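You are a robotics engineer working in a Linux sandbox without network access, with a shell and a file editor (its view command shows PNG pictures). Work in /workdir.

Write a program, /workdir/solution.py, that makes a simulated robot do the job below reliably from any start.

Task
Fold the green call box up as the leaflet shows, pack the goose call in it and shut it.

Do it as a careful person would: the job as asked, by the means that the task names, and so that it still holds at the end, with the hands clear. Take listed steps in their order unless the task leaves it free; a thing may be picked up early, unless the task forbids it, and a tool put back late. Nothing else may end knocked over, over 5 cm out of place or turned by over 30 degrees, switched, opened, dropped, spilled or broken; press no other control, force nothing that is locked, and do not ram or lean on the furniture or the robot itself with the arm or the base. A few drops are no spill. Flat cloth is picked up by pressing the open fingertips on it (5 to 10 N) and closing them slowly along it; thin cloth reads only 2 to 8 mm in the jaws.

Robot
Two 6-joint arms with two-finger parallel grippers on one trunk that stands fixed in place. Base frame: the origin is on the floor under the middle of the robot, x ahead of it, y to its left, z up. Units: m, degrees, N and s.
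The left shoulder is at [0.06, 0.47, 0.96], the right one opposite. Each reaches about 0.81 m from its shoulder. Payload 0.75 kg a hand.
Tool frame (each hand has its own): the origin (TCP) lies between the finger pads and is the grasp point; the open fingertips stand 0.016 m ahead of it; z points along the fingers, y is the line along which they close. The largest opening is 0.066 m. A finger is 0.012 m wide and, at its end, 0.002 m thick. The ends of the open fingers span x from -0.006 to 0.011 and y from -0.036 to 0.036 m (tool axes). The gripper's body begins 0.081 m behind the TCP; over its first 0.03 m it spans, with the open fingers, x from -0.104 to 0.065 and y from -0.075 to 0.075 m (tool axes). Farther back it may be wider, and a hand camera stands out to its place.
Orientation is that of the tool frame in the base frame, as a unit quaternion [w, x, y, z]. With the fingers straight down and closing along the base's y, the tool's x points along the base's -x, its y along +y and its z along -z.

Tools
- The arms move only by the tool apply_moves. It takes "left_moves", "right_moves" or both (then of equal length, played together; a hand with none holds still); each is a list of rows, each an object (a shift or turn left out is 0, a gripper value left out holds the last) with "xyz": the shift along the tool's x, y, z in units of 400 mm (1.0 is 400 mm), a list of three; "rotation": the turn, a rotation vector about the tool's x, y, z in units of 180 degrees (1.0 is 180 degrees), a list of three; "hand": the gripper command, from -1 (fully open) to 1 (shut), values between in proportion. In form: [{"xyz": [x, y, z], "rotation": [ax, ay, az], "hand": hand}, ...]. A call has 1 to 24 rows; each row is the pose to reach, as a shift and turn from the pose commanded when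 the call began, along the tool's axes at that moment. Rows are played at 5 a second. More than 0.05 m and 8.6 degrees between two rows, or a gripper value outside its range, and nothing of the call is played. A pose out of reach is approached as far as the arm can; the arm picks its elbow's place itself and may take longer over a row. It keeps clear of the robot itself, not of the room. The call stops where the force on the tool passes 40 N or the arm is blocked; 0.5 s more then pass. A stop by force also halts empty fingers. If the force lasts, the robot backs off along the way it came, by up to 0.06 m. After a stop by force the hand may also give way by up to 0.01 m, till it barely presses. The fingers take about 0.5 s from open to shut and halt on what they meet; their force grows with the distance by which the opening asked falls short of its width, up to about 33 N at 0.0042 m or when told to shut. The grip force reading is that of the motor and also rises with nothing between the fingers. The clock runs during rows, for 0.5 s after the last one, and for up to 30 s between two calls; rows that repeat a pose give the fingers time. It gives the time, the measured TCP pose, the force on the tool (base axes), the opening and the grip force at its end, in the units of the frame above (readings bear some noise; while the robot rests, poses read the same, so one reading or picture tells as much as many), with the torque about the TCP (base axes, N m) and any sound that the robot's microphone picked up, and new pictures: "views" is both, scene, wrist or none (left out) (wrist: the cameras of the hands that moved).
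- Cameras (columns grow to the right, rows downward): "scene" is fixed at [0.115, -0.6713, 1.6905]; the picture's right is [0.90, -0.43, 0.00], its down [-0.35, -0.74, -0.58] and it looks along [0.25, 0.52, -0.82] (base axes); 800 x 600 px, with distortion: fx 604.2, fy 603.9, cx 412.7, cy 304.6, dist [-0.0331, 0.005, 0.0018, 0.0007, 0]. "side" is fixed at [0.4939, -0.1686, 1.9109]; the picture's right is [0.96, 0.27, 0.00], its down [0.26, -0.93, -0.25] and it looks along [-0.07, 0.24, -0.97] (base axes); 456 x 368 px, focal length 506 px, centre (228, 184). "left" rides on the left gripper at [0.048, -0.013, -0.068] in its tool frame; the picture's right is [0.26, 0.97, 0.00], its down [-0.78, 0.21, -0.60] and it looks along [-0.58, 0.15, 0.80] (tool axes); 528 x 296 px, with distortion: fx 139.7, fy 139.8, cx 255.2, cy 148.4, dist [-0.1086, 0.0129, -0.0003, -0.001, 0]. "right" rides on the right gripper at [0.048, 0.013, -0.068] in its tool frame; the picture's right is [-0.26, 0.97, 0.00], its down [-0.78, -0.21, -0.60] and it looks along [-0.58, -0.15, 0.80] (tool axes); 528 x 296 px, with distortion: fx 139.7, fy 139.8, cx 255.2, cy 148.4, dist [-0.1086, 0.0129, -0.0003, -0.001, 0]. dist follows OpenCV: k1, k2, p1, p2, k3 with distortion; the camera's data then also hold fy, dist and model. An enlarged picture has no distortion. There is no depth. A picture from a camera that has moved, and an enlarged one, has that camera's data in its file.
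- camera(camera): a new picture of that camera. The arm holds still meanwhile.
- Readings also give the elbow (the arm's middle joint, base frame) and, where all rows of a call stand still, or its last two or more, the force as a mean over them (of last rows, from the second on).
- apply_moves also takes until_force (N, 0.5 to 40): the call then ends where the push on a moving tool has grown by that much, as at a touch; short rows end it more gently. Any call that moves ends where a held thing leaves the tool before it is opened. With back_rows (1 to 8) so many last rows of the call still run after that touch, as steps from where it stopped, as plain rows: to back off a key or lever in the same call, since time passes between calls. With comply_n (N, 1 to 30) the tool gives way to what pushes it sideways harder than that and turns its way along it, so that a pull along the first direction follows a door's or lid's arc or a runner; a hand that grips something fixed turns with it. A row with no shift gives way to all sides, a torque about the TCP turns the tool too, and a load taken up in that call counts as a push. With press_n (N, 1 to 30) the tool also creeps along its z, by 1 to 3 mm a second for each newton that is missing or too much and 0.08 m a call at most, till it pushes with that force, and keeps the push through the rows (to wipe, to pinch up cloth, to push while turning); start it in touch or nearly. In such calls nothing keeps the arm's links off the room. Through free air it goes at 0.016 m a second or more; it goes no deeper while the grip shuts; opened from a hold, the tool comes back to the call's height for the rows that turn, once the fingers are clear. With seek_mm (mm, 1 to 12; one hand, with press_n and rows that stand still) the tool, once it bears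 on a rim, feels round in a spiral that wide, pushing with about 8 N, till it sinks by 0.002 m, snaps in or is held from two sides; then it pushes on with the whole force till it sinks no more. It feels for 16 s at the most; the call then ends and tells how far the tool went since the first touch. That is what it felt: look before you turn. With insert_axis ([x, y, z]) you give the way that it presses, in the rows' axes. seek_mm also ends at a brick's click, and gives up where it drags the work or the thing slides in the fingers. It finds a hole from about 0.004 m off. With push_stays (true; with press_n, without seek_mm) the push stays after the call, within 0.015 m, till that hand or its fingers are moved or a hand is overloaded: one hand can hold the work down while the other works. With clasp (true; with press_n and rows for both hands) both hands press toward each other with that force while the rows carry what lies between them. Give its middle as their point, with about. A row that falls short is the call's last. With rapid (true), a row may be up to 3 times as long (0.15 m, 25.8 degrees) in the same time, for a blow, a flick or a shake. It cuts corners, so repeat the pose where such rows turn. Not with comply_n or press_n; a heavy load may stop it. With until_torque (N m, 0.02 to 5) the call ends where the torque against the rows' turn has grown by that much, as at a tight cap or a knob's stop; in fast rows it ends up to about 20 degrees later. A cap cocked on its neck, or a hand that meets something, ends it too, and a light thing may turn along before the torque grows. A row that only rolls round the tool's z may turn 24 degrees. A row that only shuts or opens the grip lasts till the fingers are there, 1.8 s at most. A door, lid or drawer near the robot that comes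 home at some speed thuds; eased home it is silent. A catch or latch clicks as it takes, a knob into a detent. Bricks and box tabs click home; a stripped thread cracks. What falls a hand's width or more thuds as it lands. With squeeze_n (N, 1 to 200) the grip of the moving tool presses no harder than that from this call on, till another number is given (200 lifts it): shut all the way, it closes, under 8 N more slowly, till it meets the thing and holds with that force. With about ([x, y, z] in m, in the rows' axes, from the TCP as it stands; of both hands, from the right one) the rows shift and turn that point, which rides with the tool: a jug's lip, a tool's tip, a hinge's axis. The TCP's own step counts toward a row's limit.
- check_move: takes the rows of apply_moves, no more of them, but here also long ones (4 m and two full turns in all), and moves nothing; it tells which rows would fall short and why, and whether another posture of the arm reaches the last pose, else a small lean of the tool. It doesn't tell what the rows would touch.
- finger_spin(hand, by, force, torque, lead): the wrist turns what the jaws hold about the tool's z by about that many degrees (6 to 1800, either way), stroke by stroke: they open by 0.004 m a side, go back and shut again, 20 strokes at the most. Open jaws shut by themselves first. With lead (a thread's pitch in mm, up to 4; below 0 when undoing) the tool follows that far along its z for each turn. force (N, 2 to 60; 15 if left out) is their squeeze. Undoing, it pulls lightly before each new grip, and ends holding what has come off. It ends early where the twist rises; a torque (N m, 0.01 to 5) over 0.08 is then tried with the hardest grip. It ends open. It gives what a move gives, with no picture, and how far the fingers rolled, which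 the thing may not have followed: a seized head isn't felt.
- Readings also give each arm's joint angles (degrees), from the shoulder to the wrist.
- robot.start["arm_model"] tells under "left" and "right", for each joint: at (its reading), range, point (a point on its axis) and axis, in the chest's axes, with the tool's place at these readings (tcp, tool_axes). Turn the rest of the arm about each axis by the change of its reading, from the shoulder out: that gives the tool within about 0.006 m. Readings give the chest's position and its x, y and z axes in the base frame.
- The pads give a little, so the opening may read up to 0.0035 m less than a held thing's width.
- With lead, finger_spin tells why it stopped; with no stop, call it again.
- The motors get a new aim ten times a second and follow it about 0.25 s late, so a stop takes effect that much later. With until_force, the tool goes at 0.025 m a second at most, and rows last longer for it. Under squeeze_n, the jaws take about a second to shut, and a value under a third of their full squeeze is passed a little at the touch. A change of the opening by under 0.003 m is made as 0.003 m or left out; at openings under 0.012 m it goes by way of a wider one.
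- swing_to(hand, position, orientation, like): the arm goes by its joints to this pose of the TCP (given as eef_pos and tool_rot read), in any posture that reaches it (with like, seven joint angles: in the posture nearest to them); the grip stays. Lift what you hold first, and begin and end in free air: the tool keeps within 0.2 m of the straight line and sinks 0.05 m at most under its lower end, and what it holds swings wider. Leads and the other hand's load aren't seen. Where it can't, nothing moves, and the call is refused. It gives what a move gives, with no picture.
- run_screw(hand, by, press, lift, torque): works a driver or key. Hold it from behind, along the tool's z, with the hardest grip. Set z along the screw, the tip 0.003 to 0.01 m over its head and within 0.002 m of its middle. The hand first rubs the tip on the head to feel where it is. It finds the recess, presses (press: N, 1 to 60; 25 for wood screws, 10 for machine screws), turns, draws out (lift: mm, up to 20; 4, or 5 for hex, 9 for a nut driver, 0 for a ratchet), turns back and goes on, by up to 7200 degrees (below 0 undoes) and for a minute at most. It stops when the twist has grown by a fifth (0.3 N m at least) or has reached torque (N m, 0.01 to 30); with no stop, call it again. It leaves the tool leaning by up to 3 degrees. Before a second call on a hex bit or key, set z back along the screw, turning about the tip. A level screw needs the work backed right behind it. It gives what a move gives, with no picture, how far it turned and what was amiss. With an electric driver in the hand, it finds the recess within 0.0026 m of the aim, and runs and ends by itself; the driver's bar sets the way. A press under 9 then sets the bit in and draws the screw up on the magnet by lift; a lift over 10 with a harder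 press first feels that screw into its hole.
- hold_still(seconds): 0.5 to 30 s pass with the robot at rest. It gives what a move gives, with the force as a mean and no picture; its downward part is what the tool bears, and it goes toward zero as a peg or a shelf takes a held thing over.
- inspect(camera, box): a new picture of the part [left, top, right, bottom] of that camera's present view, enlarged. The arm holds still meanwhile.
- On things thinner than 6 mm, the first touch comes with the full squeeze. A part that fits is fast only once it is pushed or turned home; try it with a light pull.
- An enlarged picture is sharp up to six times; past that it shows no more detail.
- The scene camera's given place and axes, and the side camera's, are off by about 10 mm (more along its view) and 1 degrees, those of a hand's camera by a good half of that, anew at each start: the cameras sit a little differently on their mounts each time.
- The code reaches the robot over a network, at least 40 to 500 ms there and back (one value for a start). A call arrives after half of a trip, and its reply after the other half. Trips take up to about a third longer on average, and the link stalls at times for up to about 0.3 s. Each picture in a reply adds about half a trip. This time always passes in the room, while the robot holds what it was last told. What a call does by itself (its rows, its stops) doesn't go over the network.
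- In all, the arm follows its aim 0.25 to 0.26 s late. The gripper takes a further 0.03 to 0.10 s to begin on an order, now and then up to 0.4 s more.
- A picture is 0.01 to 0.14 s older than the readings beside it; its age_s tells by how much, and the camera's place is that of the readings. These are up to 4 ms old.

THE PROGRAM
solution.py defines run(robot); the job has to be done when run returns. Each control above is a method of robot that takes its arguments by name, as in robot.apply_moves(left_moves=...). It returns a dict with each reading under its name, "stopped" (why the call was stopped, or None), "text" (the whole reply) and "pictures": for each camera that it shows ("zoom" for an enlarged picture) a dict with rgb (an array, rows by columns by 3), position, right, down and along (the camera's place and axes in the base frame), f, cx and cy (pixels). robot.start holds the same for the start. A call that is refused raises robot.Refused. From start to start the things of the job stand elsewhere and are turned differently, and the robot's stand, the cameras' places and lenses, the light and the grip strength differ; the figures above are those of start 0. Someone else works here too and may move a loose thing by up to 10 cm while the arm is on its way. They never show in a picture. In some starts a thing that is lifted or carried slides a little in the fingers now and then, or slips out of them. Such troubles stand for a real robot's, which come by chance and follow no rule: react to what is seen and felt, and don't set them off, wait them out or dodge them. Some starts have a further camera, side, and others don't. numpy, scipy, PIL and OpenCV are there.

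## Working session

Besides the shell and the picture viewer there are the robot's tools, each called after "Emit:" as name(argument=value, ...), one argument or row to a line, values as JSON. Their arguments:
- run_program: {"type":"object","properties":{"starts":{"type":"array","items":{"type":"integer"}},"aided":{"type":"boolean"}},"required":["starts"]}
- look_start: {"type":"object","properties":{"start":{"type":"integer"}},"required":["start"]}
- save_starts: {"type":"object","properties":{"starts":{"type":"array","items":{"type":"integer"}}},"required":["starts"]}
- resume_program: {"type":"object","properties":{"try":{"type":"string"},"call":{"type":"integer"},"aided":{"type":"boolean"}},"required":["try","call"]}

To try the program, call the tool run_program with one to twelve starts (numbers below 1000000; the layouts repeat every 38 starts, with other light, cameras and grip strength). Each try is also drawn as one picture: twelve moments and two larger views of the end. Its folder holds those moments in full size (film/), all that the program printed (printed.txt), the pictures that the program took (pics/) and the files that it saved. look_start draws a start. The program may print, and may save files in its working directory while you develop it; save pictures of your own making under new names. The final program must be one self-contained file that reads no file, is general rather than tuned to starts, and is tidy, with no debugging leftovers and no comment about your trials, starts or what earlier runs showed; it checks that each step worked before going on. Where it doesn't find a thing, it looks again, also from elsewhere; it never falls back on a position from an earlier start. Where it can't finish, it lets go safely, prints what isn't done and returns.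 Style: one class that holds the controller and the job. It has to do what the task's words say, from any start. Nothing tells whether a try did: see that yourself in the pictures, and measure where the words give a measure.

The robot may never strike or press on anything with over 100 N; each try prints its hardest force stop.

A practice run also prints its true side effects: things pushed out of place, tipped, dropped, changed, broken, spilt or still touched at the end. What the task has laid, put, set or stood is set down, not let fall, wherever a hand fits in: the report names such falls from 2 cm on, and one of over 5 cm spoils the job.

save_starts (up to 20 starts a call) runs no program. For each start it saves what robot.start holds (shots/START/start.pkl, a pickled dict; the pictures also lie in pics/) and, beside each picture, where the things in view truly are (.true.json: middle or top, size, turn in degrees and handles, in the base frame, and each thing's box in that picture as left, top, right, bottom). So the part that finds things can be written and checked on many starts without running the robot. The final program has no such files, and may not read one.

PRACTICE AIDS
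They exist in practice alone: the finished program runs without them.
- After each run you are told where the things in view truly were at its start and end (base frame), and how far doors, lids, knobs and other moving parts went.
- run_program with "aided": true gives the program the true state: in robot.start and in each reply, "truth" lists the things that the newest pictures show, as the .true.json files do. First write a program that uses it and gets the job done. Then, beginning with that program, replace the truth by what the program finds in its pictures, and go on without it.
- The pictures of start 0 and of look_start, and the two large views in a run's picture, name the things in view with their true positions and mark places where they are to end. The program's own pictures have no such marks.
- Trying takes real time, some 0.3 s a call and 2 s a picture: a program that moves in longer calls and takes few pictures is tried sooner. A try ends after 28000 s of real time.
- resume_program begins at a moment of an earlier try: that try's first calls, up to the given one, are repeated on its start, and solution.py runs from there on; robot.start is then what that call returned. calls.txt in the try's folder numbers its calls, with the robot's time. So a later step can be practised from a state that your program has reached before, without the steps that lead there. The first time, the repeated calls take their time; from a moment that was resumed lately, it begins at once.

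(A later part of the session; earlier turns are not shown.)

Emit:
run_program(
  starts=[63,64,66,67,68,69,70,71],
  aided=true,
)

```text
start 63: the program ran to its end; ended at 735 s after 365 calls; force stops 6, the hardest at 54 N; side effects: goose call was let fall 4 cm into its place; picture: runs/076_start63/film.png
truly, at the start (base frame, m): green call box middle [0.295, 0.186, 0.741], turned -109.0 degrees; goose call middle [0.404, -0.226, 0.756], turned -167.0 degrees; green call box inside top [0.299, 0.184, 0.743], turned -109.0 degrees; green call box left inner wall middle [0.358, 0.371, 0.741], turned to -0.0 degrees (shut 90.0, open 0.0); green call box left wall top middle [0.347, 0.34, 0.741], turned to -0.0 degrees (shut 90.0, open 0.0); green call box left outer wall middle [0.336, 0.308, 0.741], turned to -0.0 degrees (shut 90.0, open 0.0); green call box left back ear middle [0.409, 0.271, 0.741], turned to 0.0 degrees (shut 90.0, open 0.0); green call box right inner wall middle [0.232, 0.0, 0.741], turned to -0.0 degrees (shut 90.0, open 0.0); green call box right wall top middle [0.243, 0.031, 0.741], turned to -0.0 degrees (shut 90.0, open 0.0); green call box right back ear middle [0.334, 0.049, 0.741], turned to 0.0 degrees (shut 90.0, open 0.0); green call box right outer wall middle [0.254, 0.064, 0.741], turned to -0.0 degrees (shut 90.0, open 0.0); green call box left front ear middle [0.256, 0.323, 0.741], turned to -0.0 degrees (shut 90.0, open 0.0); green call box left lid wing middle [0.484, 0.237, 0.741], turned to 0.0 degrees (shut 90.0, open 0.0); green call box right lid wing middle [0.414, 0.03, 0.741], turned to 0.0 degrees (shut 90.0, open 0.0); green call box right front ear middle [0.181, 0.1, 0.741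], turned to -0.0 degrees (shut 90.0, open 0.0); green call box back wall middle [0.373, 0.159, 0.741], turned to -0.0 degrees (shut 90.0, open 0.0)
truly, at the end (base frame, m): green call box middle [0.422, 0.081, 0.741], turned -85.0 degrees; goose call middle [0.403, 0.043, 0.787], turned -82.0 degrees; green call box inside top [0.426, 0.081, 0.743], turned -85.0 degrees; green call box left lid wing middle [0.442, 0.166, 0.851], turned to 99.7 degrees (shut 90.0, open 0.0); green call box left wall top middle [0.414, 0.175, 0.802], turned to 93.3 degrees (shut 90.0, open 0.0); green call box left outer wall middle [0.414, 0.179, 0.772], turned to 89.6 degrees (shut 90.0, open 0.0); green call box left inner wall middle [0.414, 0.172, 0.772], turned to 86.0 degrees (shut 90.0, open 0.0); green call box left back ear middle [0.443, 0.178, 0.771], turned to 89.4 degrees (shut 90.0, open 0.0); green call box tuck flap middle [0.446, 0.083, 0.919], turned to 48.0 degrees (shut 90.0, open 0.0); green call box lid middle [0.47, 0.085, 0.852], turned to 4.0 degrees (shut 90.0, open 0.0); green call box front wall middle [0.371, 0.076, 0.772], turned to 90.7 degrees (shut 90.0, open 0.0); green call box back wall middle [0.473, 0.085, 0.772], turned to 89.6 degrees (shut 90.0, open 0.0); leaflet middle [0.719, 0.269, 0.873], turned -86.0 degrees; green call box right lid wing middle [0.455, -0.001, 0.851], turned to 97.0 degrees (shut 90.0, open 0.0); green call box right wall top middle [0.43, -0.014, 0.802], turned to 92.8 degrees (shut 90.0, open 0.0); green call box right outer wall middle [0.43, -0.018, 0.772], turned to 89.6 degrees (shut 90.0, open 0.0)
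truly, parts that move: green call box left inner wall turns from 90 (shut) to 0 (open) degrees: -0 at the start, -0.1 to 110.9 on the way, 86 at the end; green call box left wall top turns from 90 (shut) to 0 (open) degrees: -0 at the start, -0.1 to 98.3 on the way, 93.3 at the end; green call box left outer wall turns from 90 (shut) to 0 (open) degrees: -0 at the start, -0 to 90.8 on the way, 89.6 at the end; green call box left back ear turns from 90 (shut) to 0 (open) degrees: 0 at the start, -32.5 to 161.3 on the way, 89.4 at the end; green call box right inner wall turns from 90 (shut) to 0 (open) degrees: -0 at the start, -0 to 107.8 on the way, 86.5 at the end; green call box right wall top turns from 90 (shut) to 0 (open) degrees: -0 at the start, -0.2 to 98.4 on the way, 92.8 at the end; green call box right back ear turns from 90 (shut) to 0 (open) degrees: 0 at the start, -32.5 to 162.7 on the way, 89.9 at the end; green call box right outer wall turns from 90 (shut) to 0 (open) degrees: -0 at the start, -0 to 90.6 on the way, 89.6 at the end
Not done: pack the call, shut the lid (the goose call is not to be seen).

start 64: the program ran to its end; ended at 645 s after 325 calls; force stops 1, the hardest at 40 N; side effects: none; picture: runs/076_start64/film.png
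truly, at the start (base frame, m): green call box middle [0.296, 0.186, 0.741], turned -70.0 degrees; goose call middle [0.349, -0.154, 0.756], turned -178.0 degrees; green call box inside top [0.3, 0.187, 0.743], turned -70.0 degrees; green call box right inner wall middle [0.365, 0.003, 0.741], turned to -0.0 degrees (shut 90.0, open 0.0); green call box left lid wing middle [0.41, 0.345, 0.741], turned to 0.0 degrees (shut 90.0, open 0.0); green call box right wall top middle [0.353, 0.033, 0.741], turned to -0.0 degrees (shut 90.0, open 0.0); green call box left back ear middle [0.331, 0.324, 0.741], turned to 0.0 degrees (shut 90.0, open 0.0); green call box right outer wall middle [0.341, 0.065, 0.741], turned to -0.0 degrees (shut 90.0, open 0.0); green call box right front ear middle [0.262, 0.048, 0.741], turned to -0.0 degrees (shut 90.0, open 0.0); green call box left wall top middle [0.239, 0.339, 0.741], turned to -0.0 degrees (shut 90.0, open 0.0); green call box left inner wall middle [0.228, 0.369, 0.741], turned to -0.0 degrees (shut 90.0, open 0.0); green call box left outer wall middle [0.251, 0.307, 0.741], turned to -0.0 degrees (shut 90.0, open 0.0); green call box right back ear middle [0.413, 0.104, 0.741], turned to 0.0 degrees (shut 90.0, open 0.0); green call box lid middle [0.448, 0.243, 0.741], turned to -0.0 degrees (shut 90.0, open 0.0); green call box back wall middle [0.373, 0.215, 0.741], turned to -0.0 degrees (shut 90.0, open 0.0); green call box tuck flap middle [0.52, 0.27, 0.741], turned to -0.0 degrees (shut 90.0, open 0.0)
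truly, at the end (base frame, m): green call box middle [0.417, 0.174, 0.741], turned -108.0 degrees; goose call middle [0.575, -0.279, 0.756], turned -90.0 degrees; green call box inside top [0.421, 0.173, 0.743], turned -108.0 degrees; green call box left lid wing middle [0.487, 0.266, 0.851], turned to 0.1 degrees (shut 90.0, open 0.0); green call box left wall top middle [0.447, 0.264, 0.802], turned to 93.8 degrees (shut 90.0, open 0.0); green call box tuck flap middle [0.419, 0.173, 0.913], turned to 42.0 degrees (shut 90.0, open 0.0); green call box left outer wall middle [0.448, 0.268, 0.772], turned to 89.6 degrees (shut 90.0, open 0.0); green call box left inner wall middle [0.446, 0.261, 0.772], turned to 85.5 degrees (shut 90.0, open 0.0); green call box lid middle [0.453, 0.162, 0.851], turned to 15.3 degrees (shut 90.0, open 0.0); green call box front wall middle [0.368, 0.19, 0.772], turned to 89.7 degrees (shut 90.0, open 0.0); green call box back wall middle [0.466, 0.158, 0.772], turned to 90.2 degrees (shut 90.0, open 0.0); green call box right lid wing middle [0.408, 0.09, 0.845], turned to 102.4 degrees (shut 90.0, open 0.0); green call box right wall top middle [0.388, 0.083, 0.802], turned to 93.8 degrees (shut 90.0, open 0.0); green call box right inner wall middle [0.389, 0.087, 0.772], turned to 85.5 degrees (shut 90.0, open 0.0); green call box right outer wall middle [0.387, 0.08, 0.772], turned to 89.6 degrees (shut 90.0, open 0.0)
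truly, parts that move: green call box right inner wall turns from 90 (shut) to 0 (open) degrees: -0 at the start, -0.1 to 108.1 on the way, 85.5 at the end; green call box left lid wing turns from 90 (shut) to 0 (open) degrees: 0 at the start, 0 to 0.1 on the way, 0.1 at the end; green call box right wall top turns from 90 (shut) to 0 (open) degrees: -0 at the start, -0.1 to 98.9 on the way, 93.8 at the end; green call box left back ear turns from 90 (shut) to 0 (open) degrees: 0 at the start, -31.2 to 163.5 on the way, 89.6 at the end; green call box right outer wall turns from 90 (shut) to 0 (open) degrees: -0 at the start, -0 to 90.6 on the way, 89.6 at the end; green call box right front ear turns from 90 (shut) to 0 (open) degrees: -0 at the start, -31 to 172 on the way, 89.8 at the end; green call box left wall top turns from 90 (shut) to 0 (open) degrees: -0 at the start, -0.1 to 97.4 on the way, 93.8 at the end; green call box left inner wall turns from 90 (shut) to 0 (open) degrees: -0 at the start, -0.1 to 107.1 on the way, 85.5 at the end
Not done: fold the flap and the left wing, pack the call, shut the lid (an arm cannot reach its work).

start 66: the program ran to its end; ended at 766 s after 381 calls; force stops 0; side effects: none; picture: runs/076_start66/film.png
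truly, at the start (base frame, m): green call box middle [0.337, 0.19, 0.741], turned -56.0 degrees; goose call middle [0.369, -0.172, 0.756], turned -25.0 degrees; green call box inside top [0.341, 0.192, 0.743], turned -56.0 degrees; green call box left back ear middle [0.339, 0.332, 0.741], turned to 0.0 degrees (shut 90.0, open 0.0); green call box right front ear middle [0.336, 0.047, 0.741], turned to -0.0 degrees (shut 90.0, open 0.0); green call box left outer wall middle [0.265, 0.297, 0.741], turned to -0.0 degrees (shut 90.0, open 0.0); green call box left lid wing middle [0.411, 0.371, 0.741], turned to 0.0 degrees (shut 90.0, open 0.0); green call box back wall middle [0.406, 0.236, 0.741], turned to -0.0 degrees (shut 90.0, open 0.0); green call box left wall top middle [0.247, 0.325, 0.741], turned to -0.0 degrees (shut 90.0, open 0.0); green call box right wall top middle [0.428, 0.055, 0.741], turned to -0.0 degrees (shut 90.0, open 0.0); green call box right inner wall middle [0.447, 0.027, 0.741], turned to -0.0 degrees (shut 90.0, open 0.0); green call box right outer wall middle [0.409, 0.083, 0.741], turned to -0.0 degrees (shut 90.0, open 0.0); green call box left inner wall middle [0.228, 0.352, 0.741], turned to -0.0 degrees (shut 90.0, open 0.0); green call box lid middle [0.472, 0.281, 0.741], turned to -0.0 degrees (shut 90.0, open 0.0); green call box left front ear middle [0.205, 0.243, 0.741], turned to -0.0 degrees (shut 90.0, open 0.0); green call box front wall middle [0.27, 0.144, 0.741], turned to 0.0 degrees (shut 90.0, open 0.0)
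truly, at the end (base frame, m): green call box middle [0.369, 0.024, 0.741], turned -82.0 degrees; goose call middle [0.357, -0.101, 0.756], turned 1.0 degrees; green call box inside top [0.373, 0.025, 0.743], turned -82.0 degrees; green call box left wall top middle [0.356, 0.118, 0.802], turned to 93.7 degrees (shut 90.0, open 0.0); green call box left lid wing middle [0.354, 0.106, 0.812], turned to 98.7 degrees (shut 90.0, open 0.0); green call box right lid wing middle [0.378, -0.061, 0.812], turned to 93.3 degrees (shut 90.0, open 0.0); green call box right wall top middle [0.383, -0.07, 0.802], turned to 92.6 degrees (shut 90.0, open 0.0); green call box left outer wall middle [0.355, 0.121, 0.772], turned to 89.6 degrees (shut 90.0, open 0.0); green call box right outer wall middle [0.383, -0.074, 0.772], turned to 89.6 degrees (shut 90.0, open 0.0); green call box right inner wall middle [0.382, -0.066, 0.773], turned to 86.8 degrees (shut 90.0, open 0.0); green call box tuck flap middle [0.311, 0.016, 0.863], turned to 23.4 degrees (shut 90.0, open 0.0); green call box lid middle [0.378, 0.025, 0.83], turned to 55.0 degrees (shut 90.0, open 0.0); green call box front wall middle [0.319, 0.017, 0.772], turned to 90.6 degrees (shut 90.0, open 0.0); leaflet middle [0.728, 0.106, 0.873], turned -88.0 degrees
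truly, parts that move: green call box left back ear turns from 90 (shut) to 0 (open) degrees: 0 at the start, -48.8 to 167.3 on the way, 89.7 at the end; green call box right front ear turns from 90 (shut) to 0 (open) degrees: -0 at the start, -24 to 172 on the way, 90 at the end; green call box left outer wall turns from 90 (shut) to 0 (open) degrees: -0 at the start, -0 to 90.7 on the way, 89.6 at the end; green call box left lid wing turns from 90 (shut) to 0 (open) degrees: 0 at the start, 0 to 165.9 on the way, 98.7 at the end; green call box back wall turns from 90 (shut) to 0 (open) degrees: -0 at the start, -0.3 to 153.4 on the way, 90.6 at the end; green call box left wall top turns from 90 (shut) to 0 (open) degrees: -0 at the start, -0.1 to 98.1 on the way, 93.7 at the end; green call box right wall top turns from 90 (shut) to 0 (open) degrees: -0 at the start, -0 to 98.5 on the way, 92.6 at the end; green call box right inner wall turns from 90 (shut) to 0 (open) degrees: -0 at the start, -0 to 106.4 on the way, 86.8 at the end

start 67: the program ran to its end; ended at 640 s after 317 calls; force stops 1, the hardest at 40 N; side effects: none; picture: runs/076_start67/film.png
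truly, at the start (base frame, m): green call box middle [0.322, 0.083, 0.741], turned -118.0 degrees; goose call middle [0.374, -0.213, 0.756], turned 178.0 degrees; green call box inside top [0.326, 0.081, 0.743], turned -118.0 degrees; green call box front wall middle [0.25, 0.122, 0.741], turned to 0.0 degrees (shut 90.0, open 0.0); green call box left outer wall middle [0.384, 0.196, 0.741], turned to -0.0 degrees (shut 90.0, open 0.0); green call box left front ear middle [0.307, 0.225, 0.741], turned to -0.0 degrees (shut 90.0, open 0.0); green call box right back ear middle [0.337, -0.059, 0.741], turned to 0.0 degrees (shut 90.0, open 0.0); green call box right lid wing middle [0.413, -0.091, 0.741], turned to 0.0 degrees (shut 90.0, open 0.0); green call box left wall top middle [0.4, 0.226, 0.741], turned to -0.0 degrees (shut 90.0, open 0.0); green call box back wall middle [0.395, 0.044, 0.741], turned to -0.0 degrees (shut 90.0, open 0.0); green call box left back ear middle [0.449, 0.148, 0.741], turned to 0.0 degrees (shut 90.0, open 0.0); green call box right inner wall middle [0.229, -0.089, 0.741], turned to -0.0 degrees (shut 90.0, open 0.0); green call box right wall top middle [0.245, -0.06, 0.741], turned to -0.0 degrees (shut 90.0, open 0.0); green call box right outer wall middle [0.261, -0.031, 0.741], turned to -0.0 degrees (shut 90.0, open 0.0); green call box left inner wall middle [0.416, 0.255, 0.741], turned to -0.0 degrees (shut 90.0, open 0.0); green call box right front ear middle [0.196, 0.018, 0.741], turned to -0.0 degrees (shut 90.0, open 0.0)
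truly, at the end (base frame, m): green call box middle [0.368, 0.011, 0.741], turned -99.0 degrees; goose call middle [0.581, -0.26, 0.756], turned 90.0 degrees; green call box inside top [0.372, 0.011, 0.743], turned -99.0 degrees; green call box right lid wing middle [0.385, -0.101, 0.849], turned to 16.8 degrees (shut 90.0, open 0.0); green call box right wall top middle [0.354, -0.083, 0.802], turned to 93.4 degrees (shut 90.0, open 0.0); green call box left lid wing middle [0.424, 0.113, 0.851], turned to 0.1 degrees (shut 90.0, open 0.0); green call box right outer wall middle [0.353, -0.086, 0.772], turned to 89.6 degrees (shut 90.0, open 0.0); green call box right inner wall middle [0.354, -0.079, 0.772], turned to 85.9 degrees (shut 90.0, open 0.0); green call box tuck flap middle [0.372, 0.011, 0.913], turned to 46.3 degrees (shut 90.0, open 0.0); green call box left wall top middle [0.383, 0.105, 0.802], turned to 93.8 degrees (shut 90.0, open 0.0); green call box lid middle [0.408, 0.005, 0.851], turned to 14.5 degrees (shut 90.0, open 0.0); green call box left outer wall middle [0.383, 0.109, 0.772], turned to 89.6 degrees (shut 90.0, open 0.0); green call box left inner wall middle [0.382, 0.102, 0.772], turned to 85.5 degrees (shut 90.0, open 0.0); green call box back wall middle [0.419, 0.003, 0.772], turned to 89.5 degrees (shut 90.0, open 0.0); green call box front wall middle [0.317, 0.019, 0.772], turned to 90.1 degrees (shut 90.0, open 0.0)
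truly, parts that move: green call box front wall turns from 90 (shut) to 0 (open) degrees: 0 at the start, 0 to 146 on the way, 90.1 at the end; green call box left outer wall turns from 90 (shut) to 0 (open) degrees: -0 at the start, -0 to 90.8 on the way, 89.6 at the end; green call box left front ear turns from 90 (shut) to 0 (open) degrees: -0 at the start, -22.2 to 172 on the way, 89.5 at the end; green call box right back ear turns from 90 (shut) to 0 (open) degrees: 0 at the start, -40.1 to 163.3 on the way, 89.6 at the end; green call box right lid wing turns from 90 (shut) to 0 (open) degrees: 0 at the start, 0 to 42 on the way, 16.8 at the end; green call box left wall top turns from 90 (shut) to 0 (open) degrees: -0 at the start, -0.2 to 98.3 on the way, 93.8 at the end; green call box back wall turns from 90 (shut) to 0 (open) degrees: -0 at the start, -0.3 to 151 on the way, 89.5 at the end; green call box left back ear turns from 90 (shut) to 0 (open) degrees: 0 at the start, -40.1 to 162.4 on the way, 89.4 at the end

start 68: the program ran to its end; ended at 748 s after 376 calls; force stops 1, the hardest at 40 N; side effects: none; picture: runs/076_start68/film.png
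truly, at the start (base frame, m): green call box middle [0.371, 0.125, 0.741], turned -127.0 degrees; goose call middle [0.576, -0.109, 0.756], turned 174.0 degrees; green call box inside top [0.374, 0.123, 0.743], turned -127.0 degrees; green call box left outer wall middle [0.448, 0.228, 0.741], turned to -0.0 degrees (shut 90.0, open 0.0); green call box left front ear middle [0.377, 0.267, 0.741], turned to -0.0 degrees (shut 90.0, open 0.0); green call box left wall top middle [0.469, 0.255, 0.741], turned to -0.0 degrees (shut 90.0, open 0.0); green call box left inner wall middle [0.489, 0.282, 0.741], turned to -0.0 degrees (shut 90.0, open 0.0); green call box left back ear middle [0.506, 0.171, 0.741], turned to 0.0 degrees (shut 90.0, open 0.0); green call box front wall middle [0.306, 0.174, 0.741], turned to 0.0 degrees (shut 90.0, open 0.0); green call box back wall middle [0.437, 0.076, 0.741], turned to -0.0 degrees (shut 90.0, open 0.0); green call box left lid wing middle [0.566, 0.115, 0.741], turned to 0.0 degrees (shut 90.0, open 0.0); green call box right inner wall middle [0.253, -0.031, 0.741], turned to -0.0 degrees (shut 90.0, open 0.0); green call box right wall top middle [0.273, -0.005, 0.741], turned to -0.0 degrees (shut 90.0, open 0.0); green call box right outer wall middle [0.293, 0.022, 0.741], turned to -0.0 degrees (shut 90.0, open 0.0); green call box right back ear middle [0.365, -0.017, 0.741], turned to 0.0 degrees (shut 90.0, open 0.0); green call box lid middle [0.501, 0.027, 0.741], turned to -0.0 degrees (shut 90.0, open 0.0)
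truly, at the end (base frame, m): green call box middle [0.363, 0.016, 0.741], turned -89.0 degrees; goose call middle [0.365, -0.101, 0.756], turned 1.0 degrees; green call box right lid wing middle [0.362, -0.07, 0.813], turned to 93.3 degrees (shut 90.0, open 0.0); green call box right wall top middle [0.365, -0.08, 0.802], turned to 94.7 degrees (shut 90.0, open 0.0); green call box left lid wing middle [0.358, 0.103, 0.813], turned to 89.0 degrees (shut 90.0, open 0.0); green call box left wall top middle [0.362, 0.111, 0.802], turned to 93.1 degrees (shut 90.0, open 0.0); green call box right outer wall middle [0.365, -0.083, 0.772], turned to 89.6 degrees (shut 90.0, open 0.0); green call box left outer wall middle [0.361, 0.114, 0.772], turned to 89.6 degrees (shut 90.0, open 0.0); green call box tuck flap middle [0.305, 0.014, 0.856], turned to 41.3 degrees (shut 90.0, open 0.0); green call box lid middle [0.373, 0.016, 0.831], turned to 54.3 degrees (shut 90.0, open 0.0); green call box front wall middle [0.312, 0.015, 0.772], turned to 90.8 degrees (shut 90.0, open 0.0); green call box back wall middle [0.414, 0.017, 0.772], turned to 91.0 degrees (shut 90.0, open 0.0)
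truly, parts that move: green call box left outer wall turns from 90 (shut) to 0 (open) degrees: -0 at the start, -0 to 90.8 on the way, 89.6 at the end; green call box left front ear turns from 90 (shut) to 0 (open) degrees: -0 at the start, -26.2 to 172 on the way, 89.7 at the end; green call box left wall top turns from 90 (shut) to 0 (open) degrees: -0 at the start, -0.1 to 97.7 on the way, 93.1 at the end; green call box left inner wall turns from 90 (shut) to 0 (open) degrees: -0 at the start, -0.1 to 109.3 on the way, 86.2 at the end; green call box left back ear turns from 90 (shut) to 0 (open) degrees: 0 at the start, -39.6 to 163.2 on the way, 89.6 at the end; green call box front wall turns from 90 (shut) to 0 (open) degrees: 0 at the start, 0 to 147.4 on the way, 90.8 at the end; green call box back wall turns from 90 (shut) to 0 (open) degrees: -0 at the start, -0.4 to 151 on the way, 91 at the end; green call box left lid wing turns from 90 (shut) to 0 (open) degrees: 0 at the start, 0 to 152.2 on the way, 89 at the end

start 69: the program ran to its end; ended at 923 s after 407 calls; force stops 0; side effects: none; picture: runs/076_start69/film.png
truly, at the start (base frame, m): green call box middle [0.324, 0.154, 0.741], turned -81.0 degrees; goose call middle [0.556, -0.1, 0.756], turned -138.0 degrees; green call box inside top [0.328, 0.155, 0.743], turned -81.0 degrees; green call box left lid wing middle [0.468, 0.287, 0.741], turned to 0.0 degrees (shut 90.0, open 0.0); green call box left back ear middle [0.385, 0.283, 0.741], turned to 0.0 degrees (shut 90.0, open 0.0); green call box left inner wall middle [0.294, 0.348, 0.741], turned to -0.0 degrees (shut 90.0, open 0.0); green call box left wall top middle [0.299, 0.315, 0.741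], turned to -0.0 degrees (shut 90.0, open 0.0); green call box left outer wall middle [0.304, 0.282, 0.741], turned to -0.0 degrees (shut 90.0, open 0.0); green call box lid middle [0.484, 0.179, 0.741], turned to -0.0 degrees (shut 90.0, open 0.0); green call box back wall middle [0.405, 0.167, 0.741], turned to -0.0 degrees (shut 90.0, open 0.0); green call box tuck flap middle [0.56, 0.191, 0.741], turned to -0.0 degrees (shut 90.0, open 0.0); green call box right inner wall middle [0.354, -0.039, 0.741], turned to -0.0 degrees (shut 90.0, open 0.0); green call box right wall top middle [0.349, -0.007, 0.741], turned to -0.0 degrees (shut 90.0, open 0.0); green call box right front ear middle [0.262, 0.026, 0.741], turned to -0.0 degrees (shut 90.0, open 0.0); green call box right outer wall middle [0.343, 0.027, 0.741], turned to -0.0 degrees (shut 90.0, open 0.0); green call box left front ear middle [0.226, 0.258, 0.741], turned to -0.0 degrees (shut 90.0, open 0.0)
truly, at the end (base frame, m): green call box middle [0.368, 0.012, 0.741], turned -96.0 degrees; goose call middle [0.383, 0.011, 0.759], turned -94.0 degrees; green call box right lid wing middle [0.357, -0.073, 0.812], turned to 94.5 degrees (shut 90.0, open 0.0); green call box right wall top middle [0.359, -0.083, 0.802], turned to 92.9 degrees (shut 90.0, open 0.0); green call box left wall top middle [0.377, 0.107, 0.802], turned to 91.9 degrees (shut 90.0, open 0.0); green call box left lid wing middle [0.373, 0.096, 0.813], turned to 96.6 degrees (shut 90.0, open 0.0); green call box right outer wall middle [0.359, -0.086, 0.772], turned to 89.6 degrees (shut 90.0, open 0.0); green call box left outer wall middle [0.378, 0.11, 0.772], turned to 89.6 degrees (shut 90.0, open 0.0); green call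 box tuck flap middle [0.31, 0.018, 0.859], turned to 35.0 degrees (shut 90.0, open 0.0); green call box lid middle [0.377, 0.011, 0.831], turned to 54.6 degrees (shut 90.0, open 0.0); green call box front wall middle [0.317, 0.017, 0.772], turned to 90.9 degrees (shut 90.0, open 0.0); green call box back wall middle [0.419, 0.007, 0.772], turned to 90.9 degrees (shut 90.0, open 0.0); leaflet middle [0.761, 0.171, 0.873], turned -96.0 degrees
truly, parts that move: green call box left lid wing turns from 90 (shut) to 0 (open) degrees: 0 at the start, 0 to 164 on the way, 96.6 at the end; green call box left back ear turns from 90 (shut) to 0 (open) degrees: 0 at the start, -28.4 to 163 on the way, 89.6 at the end; green call box left inner wall turns from 90 (shut) to 0 (open) degrees: -0 at the start, -0.1 to 106.9 on the way, 87 at the end; green call box left wall top turns from 90 (shut) to 0 (open) degrees: -0 at the start, -0.2 to 96.4 on the way, 91.9 at the end; green call box left outer wall turns from 90 (shut) to 0 (open) degrees: -0 at the start, -0.2 to 90.8 on the way, 89.6 at the end; green call box lid turns from 90 (shut) to 0 (open) degrees: -0 at the start, -25 to 88.5 on the way, 54.6 at the end; green call box back wall turns from 90 (shut) to 0 (open) degrees: -0 at the start, -0.4 to 148.3 on the way, 90.9 at the end; green call box tuck flap turns from 90 (shut) to 0 (open) degrees: -0 at the start, -0 to 99.5 on the way, 35 at the end

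start 70: the program ran to its end; ended at 849 s after 412 calls; force stops 1, the hardest at 40 N; side effects: none; picture: runs/076_start70/film.png
truly, at the start (base frame, m): green call box middle [0.313, 0.112, 0.741], turned -128.0 degrees; goose call middle [0.404, -0.19, 0.756], turned 104.0 degrees; green call box inside top [0.317, 0.11, 0.743], turned -128.0 degrees; green call box left front ear middle [0.322, 0.254, 0.741], turned to -0.0 degrees (shut 90.0, open 0.0); green call box left outer wall middle [0.392, 0.214, 0.741], turned to -0.0 degrees (shut 90.0, open 0.0); green call box right lid wing middle [0.375, -0.074, 0.741], turned to 0.0 degrees (shut 90.0, open 0.0); green call box left wall top middle [0.413, 0.241, 0.741], turned to -0.0 degrees (shut 90.0, open 0.0); green call box right back ear middle [0.305, -0.03, 0.741], turned to 0.0 degrees (shut 90.0, open 0.0); green call box left inner wall middle [0.433, 0.267, 0.741], turned to -0.0 degrees (shut 90.0, open 0.0); green call box front wall middle [0.249, 0.162, 0.741], turned to 0.0 degrees (shut 90.0, open 0.0); green call box left back ear middle [0.449, 0.156, 0.741], turned to 0.0 degrees (shut 90.0, open 0.0); green call box right wall top middle [0.214, -0.017, 0.741], turned to -0.0 degrees (shut 90.0, open 0.0); green call box right outer wall middle [0.235, 0.01, 0.741], turned to -0.0 degrees (shut 90.0, open 0.0); green call box right inner wall middle [0.194, -0.043, 0.741], turned to -0.0 degrees (shut 90.0, open 0.0); green call box lid middle [0.442, 0.013, 0.741], turned to -0.0 degrees (shut 90.0, open 0.0); green call box back wall middle [0.379, 0.062, 0.741], turned to -0.0 degrees (shut 90.0, open 0.0)
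truly, at the end (base frame, m): green call box middle [0.368, 0.017, 0.741], turned -88.0 degrees; green call box left wall top middle [0.365, 0.112, 0.802], turned to 92.0 degrees (shut 90.0, open 0.0); green call box right lid wing middle [0.368, -0.069, 0.813], turned to 91.7 degrees (shut 90.0, open 0.0); green call box left lid wing middle [0.362, 0.101, 0.813], turned to 97.6 degrees (shut 90.0, open 0.0); green call box right wall top middle [0.371, -0.078, 0.802], turned to 94.7 degrees (shut 90.0, open 0.0); green call box left outer wall middle [0.365, 0.116, 0.772], turned to 89.6 degrees (shut 90.0, open 0.0); green call box right outer wall middle [0.371, -0.081, 0.772], turned to 89.6 degrees (shut 90.0, open 0.0); green call box right inner wall middle [0.371, -0.074, 0.772], turned to 84.6 degrees (shut 90.0, open 0.0); green call box tuck flap middle [0.31, 0.015, 0.857], turned to 38.9 degrees (shut 90.0, open 0.0); green call box lid middle [0.378, 0.017, 0.831], turned to 54.3 degrees (shut 90.0, open 0.0); green call box front wall middle [0.317, 0.015, 0.772], turned to 90.9 degrees (shut 90.0, open 0.0); leaflet middle [0.718, 0.118, 0.873], turned -89.0 degrees
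truly, parts that move: green call box left front ear turns from 90 (shut) to 0 (open) degrees: -0 at the start, -29.7 to 172 on the way, 89.7 at the end; green call box left outer wall turns from 90 (shut) to 0 (open) degrees: -0 at the start, -0 to 90.8 on the way, 89.6 at the end; green call box right lid wing turns from 90 (shut) to 0 (open) degrees: 0 at the start, 0 to 165.1 on the way, 91.7 at the end; green call box left wall top turns from 90 (shut) to 0 (open) degrees: -0 at the start, -0.1 to 94.6 on the way, 92 at the end; green call box right back ear turns from 90 (shut) to 0 (open) degrees: 0 at the start, -28.2 to 163.5 on the way, 89.7 at the end; green call box left inner wall turns from 90 (shut) to 0 (open) degrees: -0 at the start, -0.1 to 109.7 on the way, 87.1 at the end; green call box front wall turns from 90 (shut) to 0 (open) degrees: 0 at the start, 0 to 148.9 on the way, 90.9 at the end; green call box left back ear turns from 90 (shut) to 0 (open) degrees: 0 at the start, -28.2 to 162.1 on the way, 89.5 at the end

start 71: the program ran to its end; ended at 824 s after 383 calls; force stops 2, the hardest at 40 N; side effects: none; picture: runs/076_start71/film.png
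truly, at the start (base frame, m): green call box middle [0.28, 0.081, 0.741], turned -60.0 degrees; goose call middle [0.325, -0.167, 0.756], turned 109.0 degrees; green call box inside top [0.284, 0.083, 0.743], turned -60.0 degrees; green call box right inner wall middle [0.378, -0.088, 0.741], turned to -0.0 degrees (shut 90.0, open 0.0); green call box right wall top middle [0.362, -0.06, 0.741], turned to -0.0 degrees (shut 90.0, open 0.0); green call box right front ear middle [0.269, -0.061, 0.741], turned to -0.0 degrees (shut 90.0, open 0.0); green call box left lid wing middle [0.366, 0.257, 0.741], turned to 0.0 degrees (shut 90.0, open 0.0); green call box right outer wall middle [0.345, -0.03, 0.741], turned to -0.0 degrees (shut 90.0, open 0.0); green call box lid middle [0.421, 0.163, 0.741], turned to -0.0 degrees (shut 90.0, open 0.0); green call box left back ear middle [0.291, 0.223, 0.741], turned to 0.0 degrees (shut 90.0, open 0.0); green call box back wall middle [0.351, 0.123, 0.741], turned to -0.0 degrees (shut 90.0, open 0.0); green call box tuck flap middle [0.487, 0.201, 0.741], turned to -0.0 degrees (shut 90.0, open 0.0); green call box left outer wall middle [0.216, 0.193, 0.741], turned to -0.0 degrees (shut 90.0, open 0.0); green call box right back ear middle [0.409, 0.02, 0.741], turned to 0.0 degrees (shut 90.0, open 0.0); green call box left wall top middle [0.199, 0.222, 0.741], turned to -0.0 degrees (shut 90.0, open 0.0); green call box right lid wing middle [0.476, 0.068, 0.741], turned to 0.0 degrees (shut 90.0, open 0.0)
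truly, at the end (base frame, m): green call box middle [0.365, 0.001, 0.741], turned -82.0 degrees; goose call middle [0.384, -0.013, 0.759], turned 105.0 degrees; green call box inside top [0.369, 0.002, 0.743], turned -82.0 degrees; green call box right lid wing middle [0.374, -0.084, 0.813], turned to 93.6 degrees (shut 90.0, open 0.0); green call box right wall top middle [0.379, -0.093, 0.802], turned to 94.5 degrees (shut 90.0, open 0.0); green call box left wall top middle [0.352, 0.095, 0.802], turned to 91.8 degrees (shut 90.0, open 0.0); green call box left lid wing middle [0.35, 0.085, 0.813], turned to 93.4 degrees (shut 90.0, open 0.0); green call box right outer wall middle [0.38, -0.097, 0.772], turned to 89.6 degrees (shut 90.0, open 0.0); green call box right inner wall middle [0.379, -0.089, 0.772], turned to 84.8 degrees (shut 90.0, open 0.0); green call box tuck flap middle [0.308, -0.007, 0.856], turned to 41.6 degrees (shut 90.0, open 0.0); green call box left outer wall middle [0.351, 0.098, 0.772], turned to 89.6 degrees (shut 90.0, open 0.0); green call box lid middle [0.375, 0.002, 0.831], turned to 54.0 degrees (shut 90.0, open 0.0); green call box front wall middle [0.315, -0.006, 0.772], turned to 90.8 degrees (shut 90.0, open 0.0); green call box back wall middle [0.416, 0.008, 0.772], turned to 91.2 degrees (shut 90.0, open 0.0); leaflet middle [0.668, 0.136, 0.873], turned -86.0 degrees
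truly, parts that move: green call box right inner wall turns from 90 (shut) to 0 (open) degrees: -0 at the start, -0.1 to 109.5 on the way, 84.8 at the end; green call box right wall top turns from 90 (shut) to 0 (open) degrees: -0 at the start, -0.1 to 98.8 on the way, 94.5 at the end; green call box right front ear turns from 90 (shut) to 0 (open) degrees: -0 at the start, -27.2 to 172 on the way, 90 at the end; green call box left lid wing turns from 90 (shut) to 0 (open) degrees: 0 at the start, 0 to 159.3 on the way, 93.4 at the end; green call box right outer wall turns from 90 (shut) to 0 (open) degrees: -0 at the start, -0 to 90.6 on the way, 89.6 at the end; green call box lid turns from 90 (shut) to 0 (open) degrees: -0 at the start, -26.3 to 88.1 on the way, 54 at the end; green call box left back ear turns from 90 (shut) to 0 (open) degrees: 0 at the start, -35.4 to 164.4 on the way, 89.6 at the end; green call box back wall turns from 90 (shut) to 0 (open) degrees: -0 at the start, -0.1 to 149.9 on the way, 91.2 at the end
```

```bash
cd /workdir; bash dev/sum.sh 076 | grep -v "^  cal\|^  parked\|^  ears\|^  faced" | cut -c1-230
```

```text
runs/076_start63
  loose 133 box=(339,49,742,95) F=27 Lid=9
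  walls 160 box=(341,44,741,95) F=89 Rfe=-14 B=89 Lid=-2 T=10 Lfe=-14 Lbe=-16 Rbe=-16 bears 2.7 look0.75
  sideL 245 box=(400,-7,741,-12) F=90 Lo=90 B=89 Lfe=89 Lbe=89 Li=85 Lt=94 #235click tab t84 i95
  sideR 269 box=(401,-1,741,11) Rfe=90 Ro=90 Rbe=90 Rt=94 Ri=86 #259click tab t84 i95
  wingR 294 box=(399,-3,741,-1) Lid=7 T=50 Rw=97 look0.84
  wings 313 box=(377,16,741,2) Lw=100 look0.86
  failedpacked 345 box=(422,81,741,5) call=(403,43,787,-82,53) #320stop #323stop #326stop #329stop #332stop #335stop WITHDRAW FAILED-packed
  END  WITHDRAW
Not done: pack the call, shut the lid (the goose call is not to be seen).
runs/076_start64
  loose 131 box=(344,50,742,94) F=21 Lid=14 #107stop
  walls 158 box=(347,44,741,95) F=89 Lid=-2 T=8 Lfe=-15 Rfe=-15 Rbe=-15 B=88 Lbe=-15 bears 3.0 look0.96{'lid':(11,-2,1)}
  sideL 243 box=(399,-9,741,-12) F=90 Lo=90 Lfe=90 B=88 Lbe=90 Li=85 Lt=94 #233click tab t82 i97
  sideR 267 box=(401,0,741,11) Ro=90 Rfe=90 Rbe=90 Rt=94 Ri=85 #257click tab t82 i97
  failedwingR 292 box=(399,-4,741,-2) Lid=6 T=50 Rw=95 look0.79{'flap':(34,50,1)} FAILED-wingR
  wingR 317 box=(417,174,741,-18) Lid=15 T=42 Rw=102
  END  WITHDRAW
Not done: fold the flap and the left wing, pack the call, shut the lid (an arm cannot reach its work).
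runs/076_start66
  loose 115 box=(336,50,742,94) F=21 Lid=13
  walls 142 box=(339,45,741,94) F=88 Lid=-2 Lfe=-10 Rfe=-10 B=92 Lbe=-26 Rbe=-26 bears 3.4 look0.88
  sideL 227 box=(394,-9,741,-12) F=90 Lfe=90 B=89 Lbe=90 Lo=90 Li=85 Lt=94 #217click tab t85 i94 look0.86
  sideR 251 box=(396,-1,741,12) Rfe=90 Ro=90 Rbe=90 Ri=85 Rt=94 #241click tab t82 i97 look0.80
  wingR 276 box=(391,-1,741,-3) Lid=12 T=50 Rw=94 look0.78
  wings 299 box=(386,16,741,3) T=40 Lw=99 #285SLIP look0.74
  packed 311 box=(462,157,741,-4) call=(396,19,756,-77,45) T=50
  failedshut 346 box=(390,31,741,-6) call=(357,-101,756,1,45) Lid=51 T=18 look0.85{'flap':(39,50,1)} look0.83{'flap':(86,18,1),'rightwing':(104,93,17)} FAILED-shut
  failedshut 381 box=(369,24,741,8) Lid=55 T=23 look0.94{'rightwing':(105,93,4)} look0.84{'flap':(85,23,2),'rightwing':(116,93,18)} FAILED-shut
  END 
runs/076_start67
  loose 134 box=(339,54,742,94) F=18 Lid=14
  walls 164 box=(343,50,741,94) Lbe=-20 F=87 Lid=-2 Lfe=-9 Rfe=-9 B=90 Rbe=-20 bears 2.5 #143stop
  sideL 249 box=(397,-3,741,-11) Lbe=89 F=90 Lfe=90 B=88 Lo=90 Li=85 Lt=94 #239click tab t84 i96
  sideR 273 box=(398,5,741,13) Rt=94 Ro=90 Rfe=90 Rbe=90 Ri=86 #263click tab t84 i96
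  failedwingR 298 box=(370,1,741,-21) Lid=12 T=48 Rw=13 FAILED-wingR
  failedwingR 317 box=(368,11,741,-9) Rw=17 look0.81 FAILED-wingR
  END 
runs/076_start68
  loose 113 box=(339,63,742,90) F=19 Lid=14
  walls 143 box=(343,60,741,90) Lbe=-20 F=88 Lid=-2 T=6 Lfe=-12 Rfe=-12 B=90 Rbe=-20 bears 3.0 #122stop
  sideL 230 box=(394,-7,741,-10) Lbe=90 F=89 Lo=90 Lfe=90 B=89 Li=85 Lt=94 #220click tab t82 i98
  sideR 256 box=(395,1,741,11) Rt=94 Ro=90 Rfe=90 Rbe=90 Ri=85 #246click tab t81 i98
  wingR 281 box=(393,0,741,-1) Lid=4 T=49 Rw=94 look0.78
  wings 300 box=(367,14,741,0) Lw=89 look0.78
  packed 312 box=(437,171,741,-20) call=(383,14,756,-90)
  failedshut 347 box=(364,17,741,1) call=(365,-100,756,0) Lid=54 T=40 Ri=89 look0.73{'flap':(92,40,1),'leftwing':(102,89,17),'rightwing':(103,93,18)} FAILED-shut
  failedshut 376 box=(363,16,741,1) call=(365,-101,756,1) look0.88{'leftwing':(102,89,4),'rightwing':(104,93,4)} look0.75{'flap':(93,41,2),'leftwing':(116,89,16),'rightwing':(114,93,18)} FAILED-shut
  END 
runs/076_start69
  loose 139 box=(340,55,742,95) F=19 Lid=14
  walls 166 box=(343,49,741,95) F=89 Lid=-2 T=9 Lfe=-13 Rfe=-13 Rbe=-14 B=88 Lbe=-14 bears 2.1 look0.83
  sideL 251 box=(396,-2,741,-11) F=90 Lo=90 Lfe=90 B=88 Lbe=90 Li=85 Lt=94 #241click tab t83 i96
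  sideR 275 box=(396,4,741,12) Ro=90 Rfe=90 Rbe=90 Rt=94 Ri=86 #265click tab t85 i94
  wingR 300 box=(394,3,741,-1) Lid=4 T=50 Rw=94 look0.88
  wings 319 box=(365,18,741,1) Lw=97 look0.84
  packed 331 box=(359,16,741,0) call=(373,16,759,-89) Lid=-4 T=44
  failedshut 360 box=(369,13,741,-6) call=(384,12,759,-95) Lid=54 T=40 look0.86{'flap':(71,40,2),'rightwing':(54,94,1)} FAILED-shut
  failedshut 407 box=(368,12,741,-6) call=(383,11,759,-94) T=35 look1.01{'rightwing':(55,94,1)} look0.86{'flap':(81,35,2),'leftwing':(117,97,17)} FAILED-shut
  END 
runs/076_start70
  loose 149 box=(342,61,742,91) F=19 Lid=14
  walls 176 box=(346,56,741,92) Lbe=-13 F=89 Lid=-2 Lfe=-14 Rfe=-14 B=88 Rbe=-13 bears 2.4
  sideL 261 box=(395,-3,741,-10) Lbe=90 F=90 Lo=90 Lfe=90 B=88 Li=86 Lt=93 #251click tab t83 i97
  sideR 288 box=(398,-2,741,11) Rt=94 Ro=90 Rfe=90 Rbe=90 Ri=85 #275stop #275click tab t84 i95
  wingR 313 box=(402,0,741,-2) Lid=8 T=50 Rw=97 look0.81
  wings 336 box=(387,22,741,4) T=41 Lw=98 #322SLIP look0.83
  packed 348 box=(382,32,741,3) call=(399,15,759,94) Lid=2
  failedshut 383 box=(369,18,741,1) call=(385,1,759,95) Lid=54 T=37 Rw=92 look0.79 look0.75{'flap':(86,37,2),'leftwing':(113,98,18),'rightwing':(108,92,17)} FAILED-shut
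  failedshut 412 box=(368,17,741,2) call=(384,0,759,96) look0.93{'leftwing':(114,98,4),'rightwing':(109,92,4)} look0.79{'flap':(88,39,4),'leftwing':(122,98,18),'rightwing':(120,92,16)} FAILED-shut
  END 
runs/076_start71
  loose 115 box=(337,50,742,94) F=21 Lid=13
  walls 142 box=(341,43,741,94) F=88 Lid=-2 Lfe=-13 Rfe=-13 B=89 Lbe=-18 Rbe=-18 bears 3.2
  sideL 227 box=(399,-2,741,-11) F=90 Lfe=90 B=88 Lbe=90 Li=85 Lo=90 Lt=94 #217click tab t82 i97 look0.88
  sideR 251 box=(400,3,741,12) Rfe=90 Rbe=90 Ro=90 Rt=94 Ri=86 #241click tab t82 i97
  wingR 276 box=(401,3,741,-2) Lid=6 T=50 Rw=94 look0.73{'rightwing':(72,94,1)}
  wings 295 box=(380,14,741,2) Lw=94 look0.77{'rightwing':(73,94,1)}
  packed 307 box=(373,27,741,4) call=(392,8,759,93) Lid=-1 T=42
  failedshut 336 box=(385,25,741,-2) call=(401,5,759,90) Lid=54 Rw=89 look0.71{'rightwing':(74,93,1)} look0.84{'flap':(84,39,2),'rightwing':(109,89,16)} FAILED-shut
  failedshut 383 box=(365,1,741,8) call=(384,-13,759,105) Rw=94 look0.96{'rightwing':(110,89,4)} #365stop #370stop look0.79{'flap':(76,42,2),'rightwing':(129,94,15)} FAILED-shut
  END 
```

```bash
cd /workdir && sed -n '/== sideR/,$p' runs/076_start67/out.txt | cut -c1-170 | head -32;  sed -n '/== packed/,$p' runs/076_start69/out.txt | cut -c1-170 | head -24
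```

```text
== sideR call 273 t=543
#274 L[26 23 249] e[-1 -2 2] R[-146 362 203] e[-1 0 -1] |
#275 L[57 25 192] e[1 0 2] g1.8 F[-11 17 1] | box=(396,3,742,14,1)
#276 L[60 26 192] e[3 1 2] g1.8 F[-14 14 0] | B=90 box=(386,0,742,2)
#277 R[54 166 146] e[-0 1 0] |
#278 R[55 73 122] e[1 1 -0] g1.8 | Li=86 box=(383,0,742,1)
#279 L[45 25 181] e[2 -0 3] g2.2 R[62 72 122] e[2 0 -0] g1.8 | T=56 box=(383,0,745,1,4)
#280 L[44 24 162] e[-0 -1 2] g1.8 R[66 73 121] e[1 1 -0] g1.8 | Lid=-7 T=100 box=(383,0,744,1,3)
#281 L[32 23 179] e[0 -2 2] g1.8 R[54 74 122] e[1 2 -0] g1.8 | Lid=-2 T=60 box=(383,-1,742,1)
#282 R[53 167 145] e[-1 2 -1] | Lid=-1 T=58 box=(386,-2,742,1)
#283 L[30 22 177] e[-2 -3 1] g2.2 | Lid=3 T=60 box=(386,-2,743,1,2)
#284 R[72 175 114] e[-2 3 -2] | Lid=37 T=46 box=(390,-2,761,1,22)
#285 R[73 122 115] e[-0 1 -1] | Lid=39 Rw=2 T=45 box=(390,-2,762,1,23)
#286 R[41 120 118] e[14 14 0] F[16 2 -7] | B=89 Lid=35 Rw=31 T=48 box=(386,0,759,-1,20)
#287 R[45 93 118] e[22 20 -0] | Lid=39 Rw=22 T=51 box=(377,10,766,-8,29)
#288 R[53 64 117] e[9 9 -1] | Lid=44 Rw=15 T=54 box=(367,16,773,-9,38)
#289 | Lid=46 Rw=14 T=53 box=(367,16,774,-9,39)
#290 R[18 170 117] e[1 -0 -1] | Lid=45 Rw=13 T=58 box=(352,18,779,-16,44)
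#291 L[36 24 180] e[5 -1 4] | Lid=12 T=49 box=(370,1,741,-21)
#292 L[-17 24 206] e[-0 -1 -1] | T=48
#293 L[-49 380 204] e[-2 0 0] |
#294 L[-17 245 200] e[-2 0 0] R[-17 184 224] e[0 0 1] |
  look 0.95 [1.2 -1.2 -0.8] {}
FAILED-wingR
== failedwingR call 298 t=596
#299 L[-47 23 204] e[2 -2 1] R[98 335 206] e[0 0 2] |
#300 L[7 23 175] e[1 -2 1] g1.8 | Lid=13 T=49 box=(370,0,742,-21)
#301 L[35 25 182] e[1 0 1] g1.8 | B=90 Lid=11 T=41 box=(366,20,746,1,4)
#302 L[24 23 169] e[-7 -2 -7] g1.8 | Lid=36 T=39 box=(371,19,755,1,16)
#303 R[72 172 117] e[-1 -0 -0] | Lid=38 T=38 box=(372,20,757,1,17)
#304 R[72 121 116] e[-2 -0 -1] | Lid=39
#305 R[38 117 119] e[12 11 1] F[15 2 -8] | B=88 Lid=31 Rw=38 T=43 box=(370,21,752,0,11)
== packed call 331 t=734
#332 L[-20 202 226] e[1 -1 2] R[-21 224 202] e[0 -1 2] |
  look 0.93 [2.9 -2.2 -0.8] {'front': (95, 89, 3)}
#337 L[32 39 225] e[-0 -2 1] F[-13 11 -3] R[9 130 90] e[-1 -0 -0] g0.0 |
#338 L[59 11 189] e[1 1 0] F[-16 15 -3] R[9 93 75] e[-1 -1 -0] g0.0 |
#339 R[8 94 67] e[-1 -0 1] g0.0 F[-2 2 22] |
#340 L[66 11 162] e[-0 1 -3] | B=90 Lid=11 T=50
#341 L[31 11 139] e[-0 1 -4] | B=91 Lid=26 T=66
#342 L[13 10 128] e[-2 0 0] | Lid=41 T=72
#343 L[-2 8 113] e[-8 -2 -2] | B=90 Lid=56 T=87
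#344 L[-8 10 104] e[-5 0 -2] | B=89 Lid=68 T=88 box=(363,16,741,-2) call=(377,16,759,-91)
#345 L[-9 12 92] e[-2 2 -5] | F=91 Lid=77 T=82 box=(367,16,741,-4) call=(381,15,759,-93)
#346 L[-10 14 84] e[0 4 -5] | Li=87 Lt=92 Lid=79 T=79 box=(371,17,741,-6) call=(385,15,759,-95)
#347 L[-1 17 84] e[8 7 -3] | B=90 Lid=74 T=70 call=(386,15,759,-95)
#348 L[-6 15 74] e[6 5 -7] | B=91 Lid=82 T=50
#349 L[-11 14 68] e[3 3 -3] F[-5 14 12] | Lid=87 T=39
#350 L[-10 14 67] e[5 3 7] F[-9 22 26] | T=28 box=(371,16,741,-6)
#351 R[10 138 101] e[-0 -2 1] g0.0 | box=(371,13,741,-7) call=(386,12,759,-95)
#352 | box=(372,13,741,-7) call=(386,11,759,-95)
#353 L[-11 10 124] e[4 -0 3] | Lid=54 T=40 box=(369,13,741,-6) call=(384,12,759,-95)
#354 L[-29 398 204] e[0 -1 0] R[-18 393 207] e[1 -1 3] |
#355 |
#356 L[-21 249 176] e[0 0 -1] R[-16 226 200] e[1 0 0] |
  look 0.86 [1.4 -1.7 -0.5] {'flap': (71, 40, 2), 'left wing': (104, 97, 17), 'right wing': (54, 94, 1)}
```

```bash
cd /workdir && sed -n '/== wings/,$p' runs/076_start63/out.txt | cut -c1-240 | head -18;  sed -n '/== wings/,/== packed/p' runs/076_start68/out.txt | cut -c1-170; sed -n '/== failedwingR/,/== wingR/p' runs/076_start64/out.txt | cut -c1-170 | tail -12
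```

```text
== wings call 313 t=651
#314 R[148 333 162] e[-1 0 1] |
#316 R[194 318 95] e[1 0 0] F[-18 6 -0] |
#318 R[194 293 3] e[-1 2 -2] g29.5 | call=(578,-276,758,-90,7)
#319 R[-40 206 19] e[-0 1 -0] g29.5 | call=(343,-196,775,-87,7)
#320 R[14 -21 71] e[3 -20 48] g29.5 | F=91 Lid=5 T=48 box=(420,79,741,5) call=(383,31,825,-86,17) stopped in row 14 (right hand): the force on the tool passed its limit at 40 N (the readings are from after th
#321 |
#322 |
#323 R[14 -21 71] e[3 -20 48] g29.5 | stopped in row 5 (right hand): the force on the tool passed its limit at 46 N (the readings are from after the
#324 |
#325 |
#326 R[15 -22 71] e[4 -21 61] g29.5 | box=(421,80,741,5) call=(384,32,825,-86,17) stopped in row 14 (right hand): the force on the tool passed its limit at 42 N (the readings are from after th
#327 |
#328 |
#329 R[16 -23 71] e[4 -21 61] g29.5 | box=(422,80,741,5) call=(385,32,825,-86,17) stopped in row 7 (right hand): the force on the tool passed its limit at 54 N (the readings are from after the
#330 | call=(384,32,825,-86,17)
#331 |
#332 R[20 -23 73] e[65 -21 -45] | Lt=93 call=(404,42,787,-82,54) stopped in row 5 (right hand): the force on the tool passed its limit at 40 N (the readings are from after the
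== wings call 300 t=581
#301 R[163 327 163] e[-1 3 1] |
#303 R[212 311 95] e[1 1 -0] |
#305 R[210 286 0] e[-1 2 -5] g30.9 | call=(576,-275,756,-89,1)
#306 R[-38 207 18] e[1 2 -1] g31.3 | call=(328,-196,757,-88,6)
#307 R[12 -3 26] e[1 -3 4] g31.3 | Lid=3 Ri=87 Rw=93 Rt=93 box=(436,170,741,-19) call=(379,15,766,-85,22)
#308 R[13 -3 17] e[3 -3 7] g30.9 | box=(437,171,741,-20) call=(380,15,757,-89,20)
#309 R[-47 -0 117] e[-1 -0 -1] F[7 -17 -4] | call=(383,14,756,-90)
#310 R[-46 45 161] e[-0 0 -1] F[7 -14 -2] |
#312 R[-69 198 160] e[1 -2 -0] |
== packed call 312 t=605
#304 R[72 120 116] e[-1 -1 -1] | Lid=42 T=46 box=(397,-3,764,-3,26)
#305 R[17 99 119] e[-8 -8 0] | Lid=43 T=45 box=(397,-3,765,-3,27)
#306 R[26 76 119] e[4 2 1] | Lid=46 Rw=107 T=43 box=(398,-2,766,-3,29)
#307 R[55 65 117] e[11 11 -1] | Lid=48 Rw=164 T=46 box=(394,4,770,-4,34)
#308 | Lid=50 T=45 box=(394,4,771,-4,35)
#309 R[17 171 119] e[0 1 0] | Lid=51 Rw=103 box=(391,2,771,-5,36)
#310 L[35 24 180] e[3 -1 3] | Lid=18 T=49 box=(386,0,744,-6,3)
#311 L[-16 25 204] e[1 0 -3] F[6 -14 -6] | Lid=17 Rw=102 T=47 box=(333,27,767,-7,10)
#312 L[-47 380 205] e[0 0 1] | Lid=15 T=42 box=(417,174,741,-18)
#313 L[-15 246 200] e[0 1 -0] R[-17 183 223] e[-0 0 0] |
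  look 0.93 [-1.6 4.7 0.2] {'left front ear': (84, 90, 2)}
== wingR call 317 t=629
```

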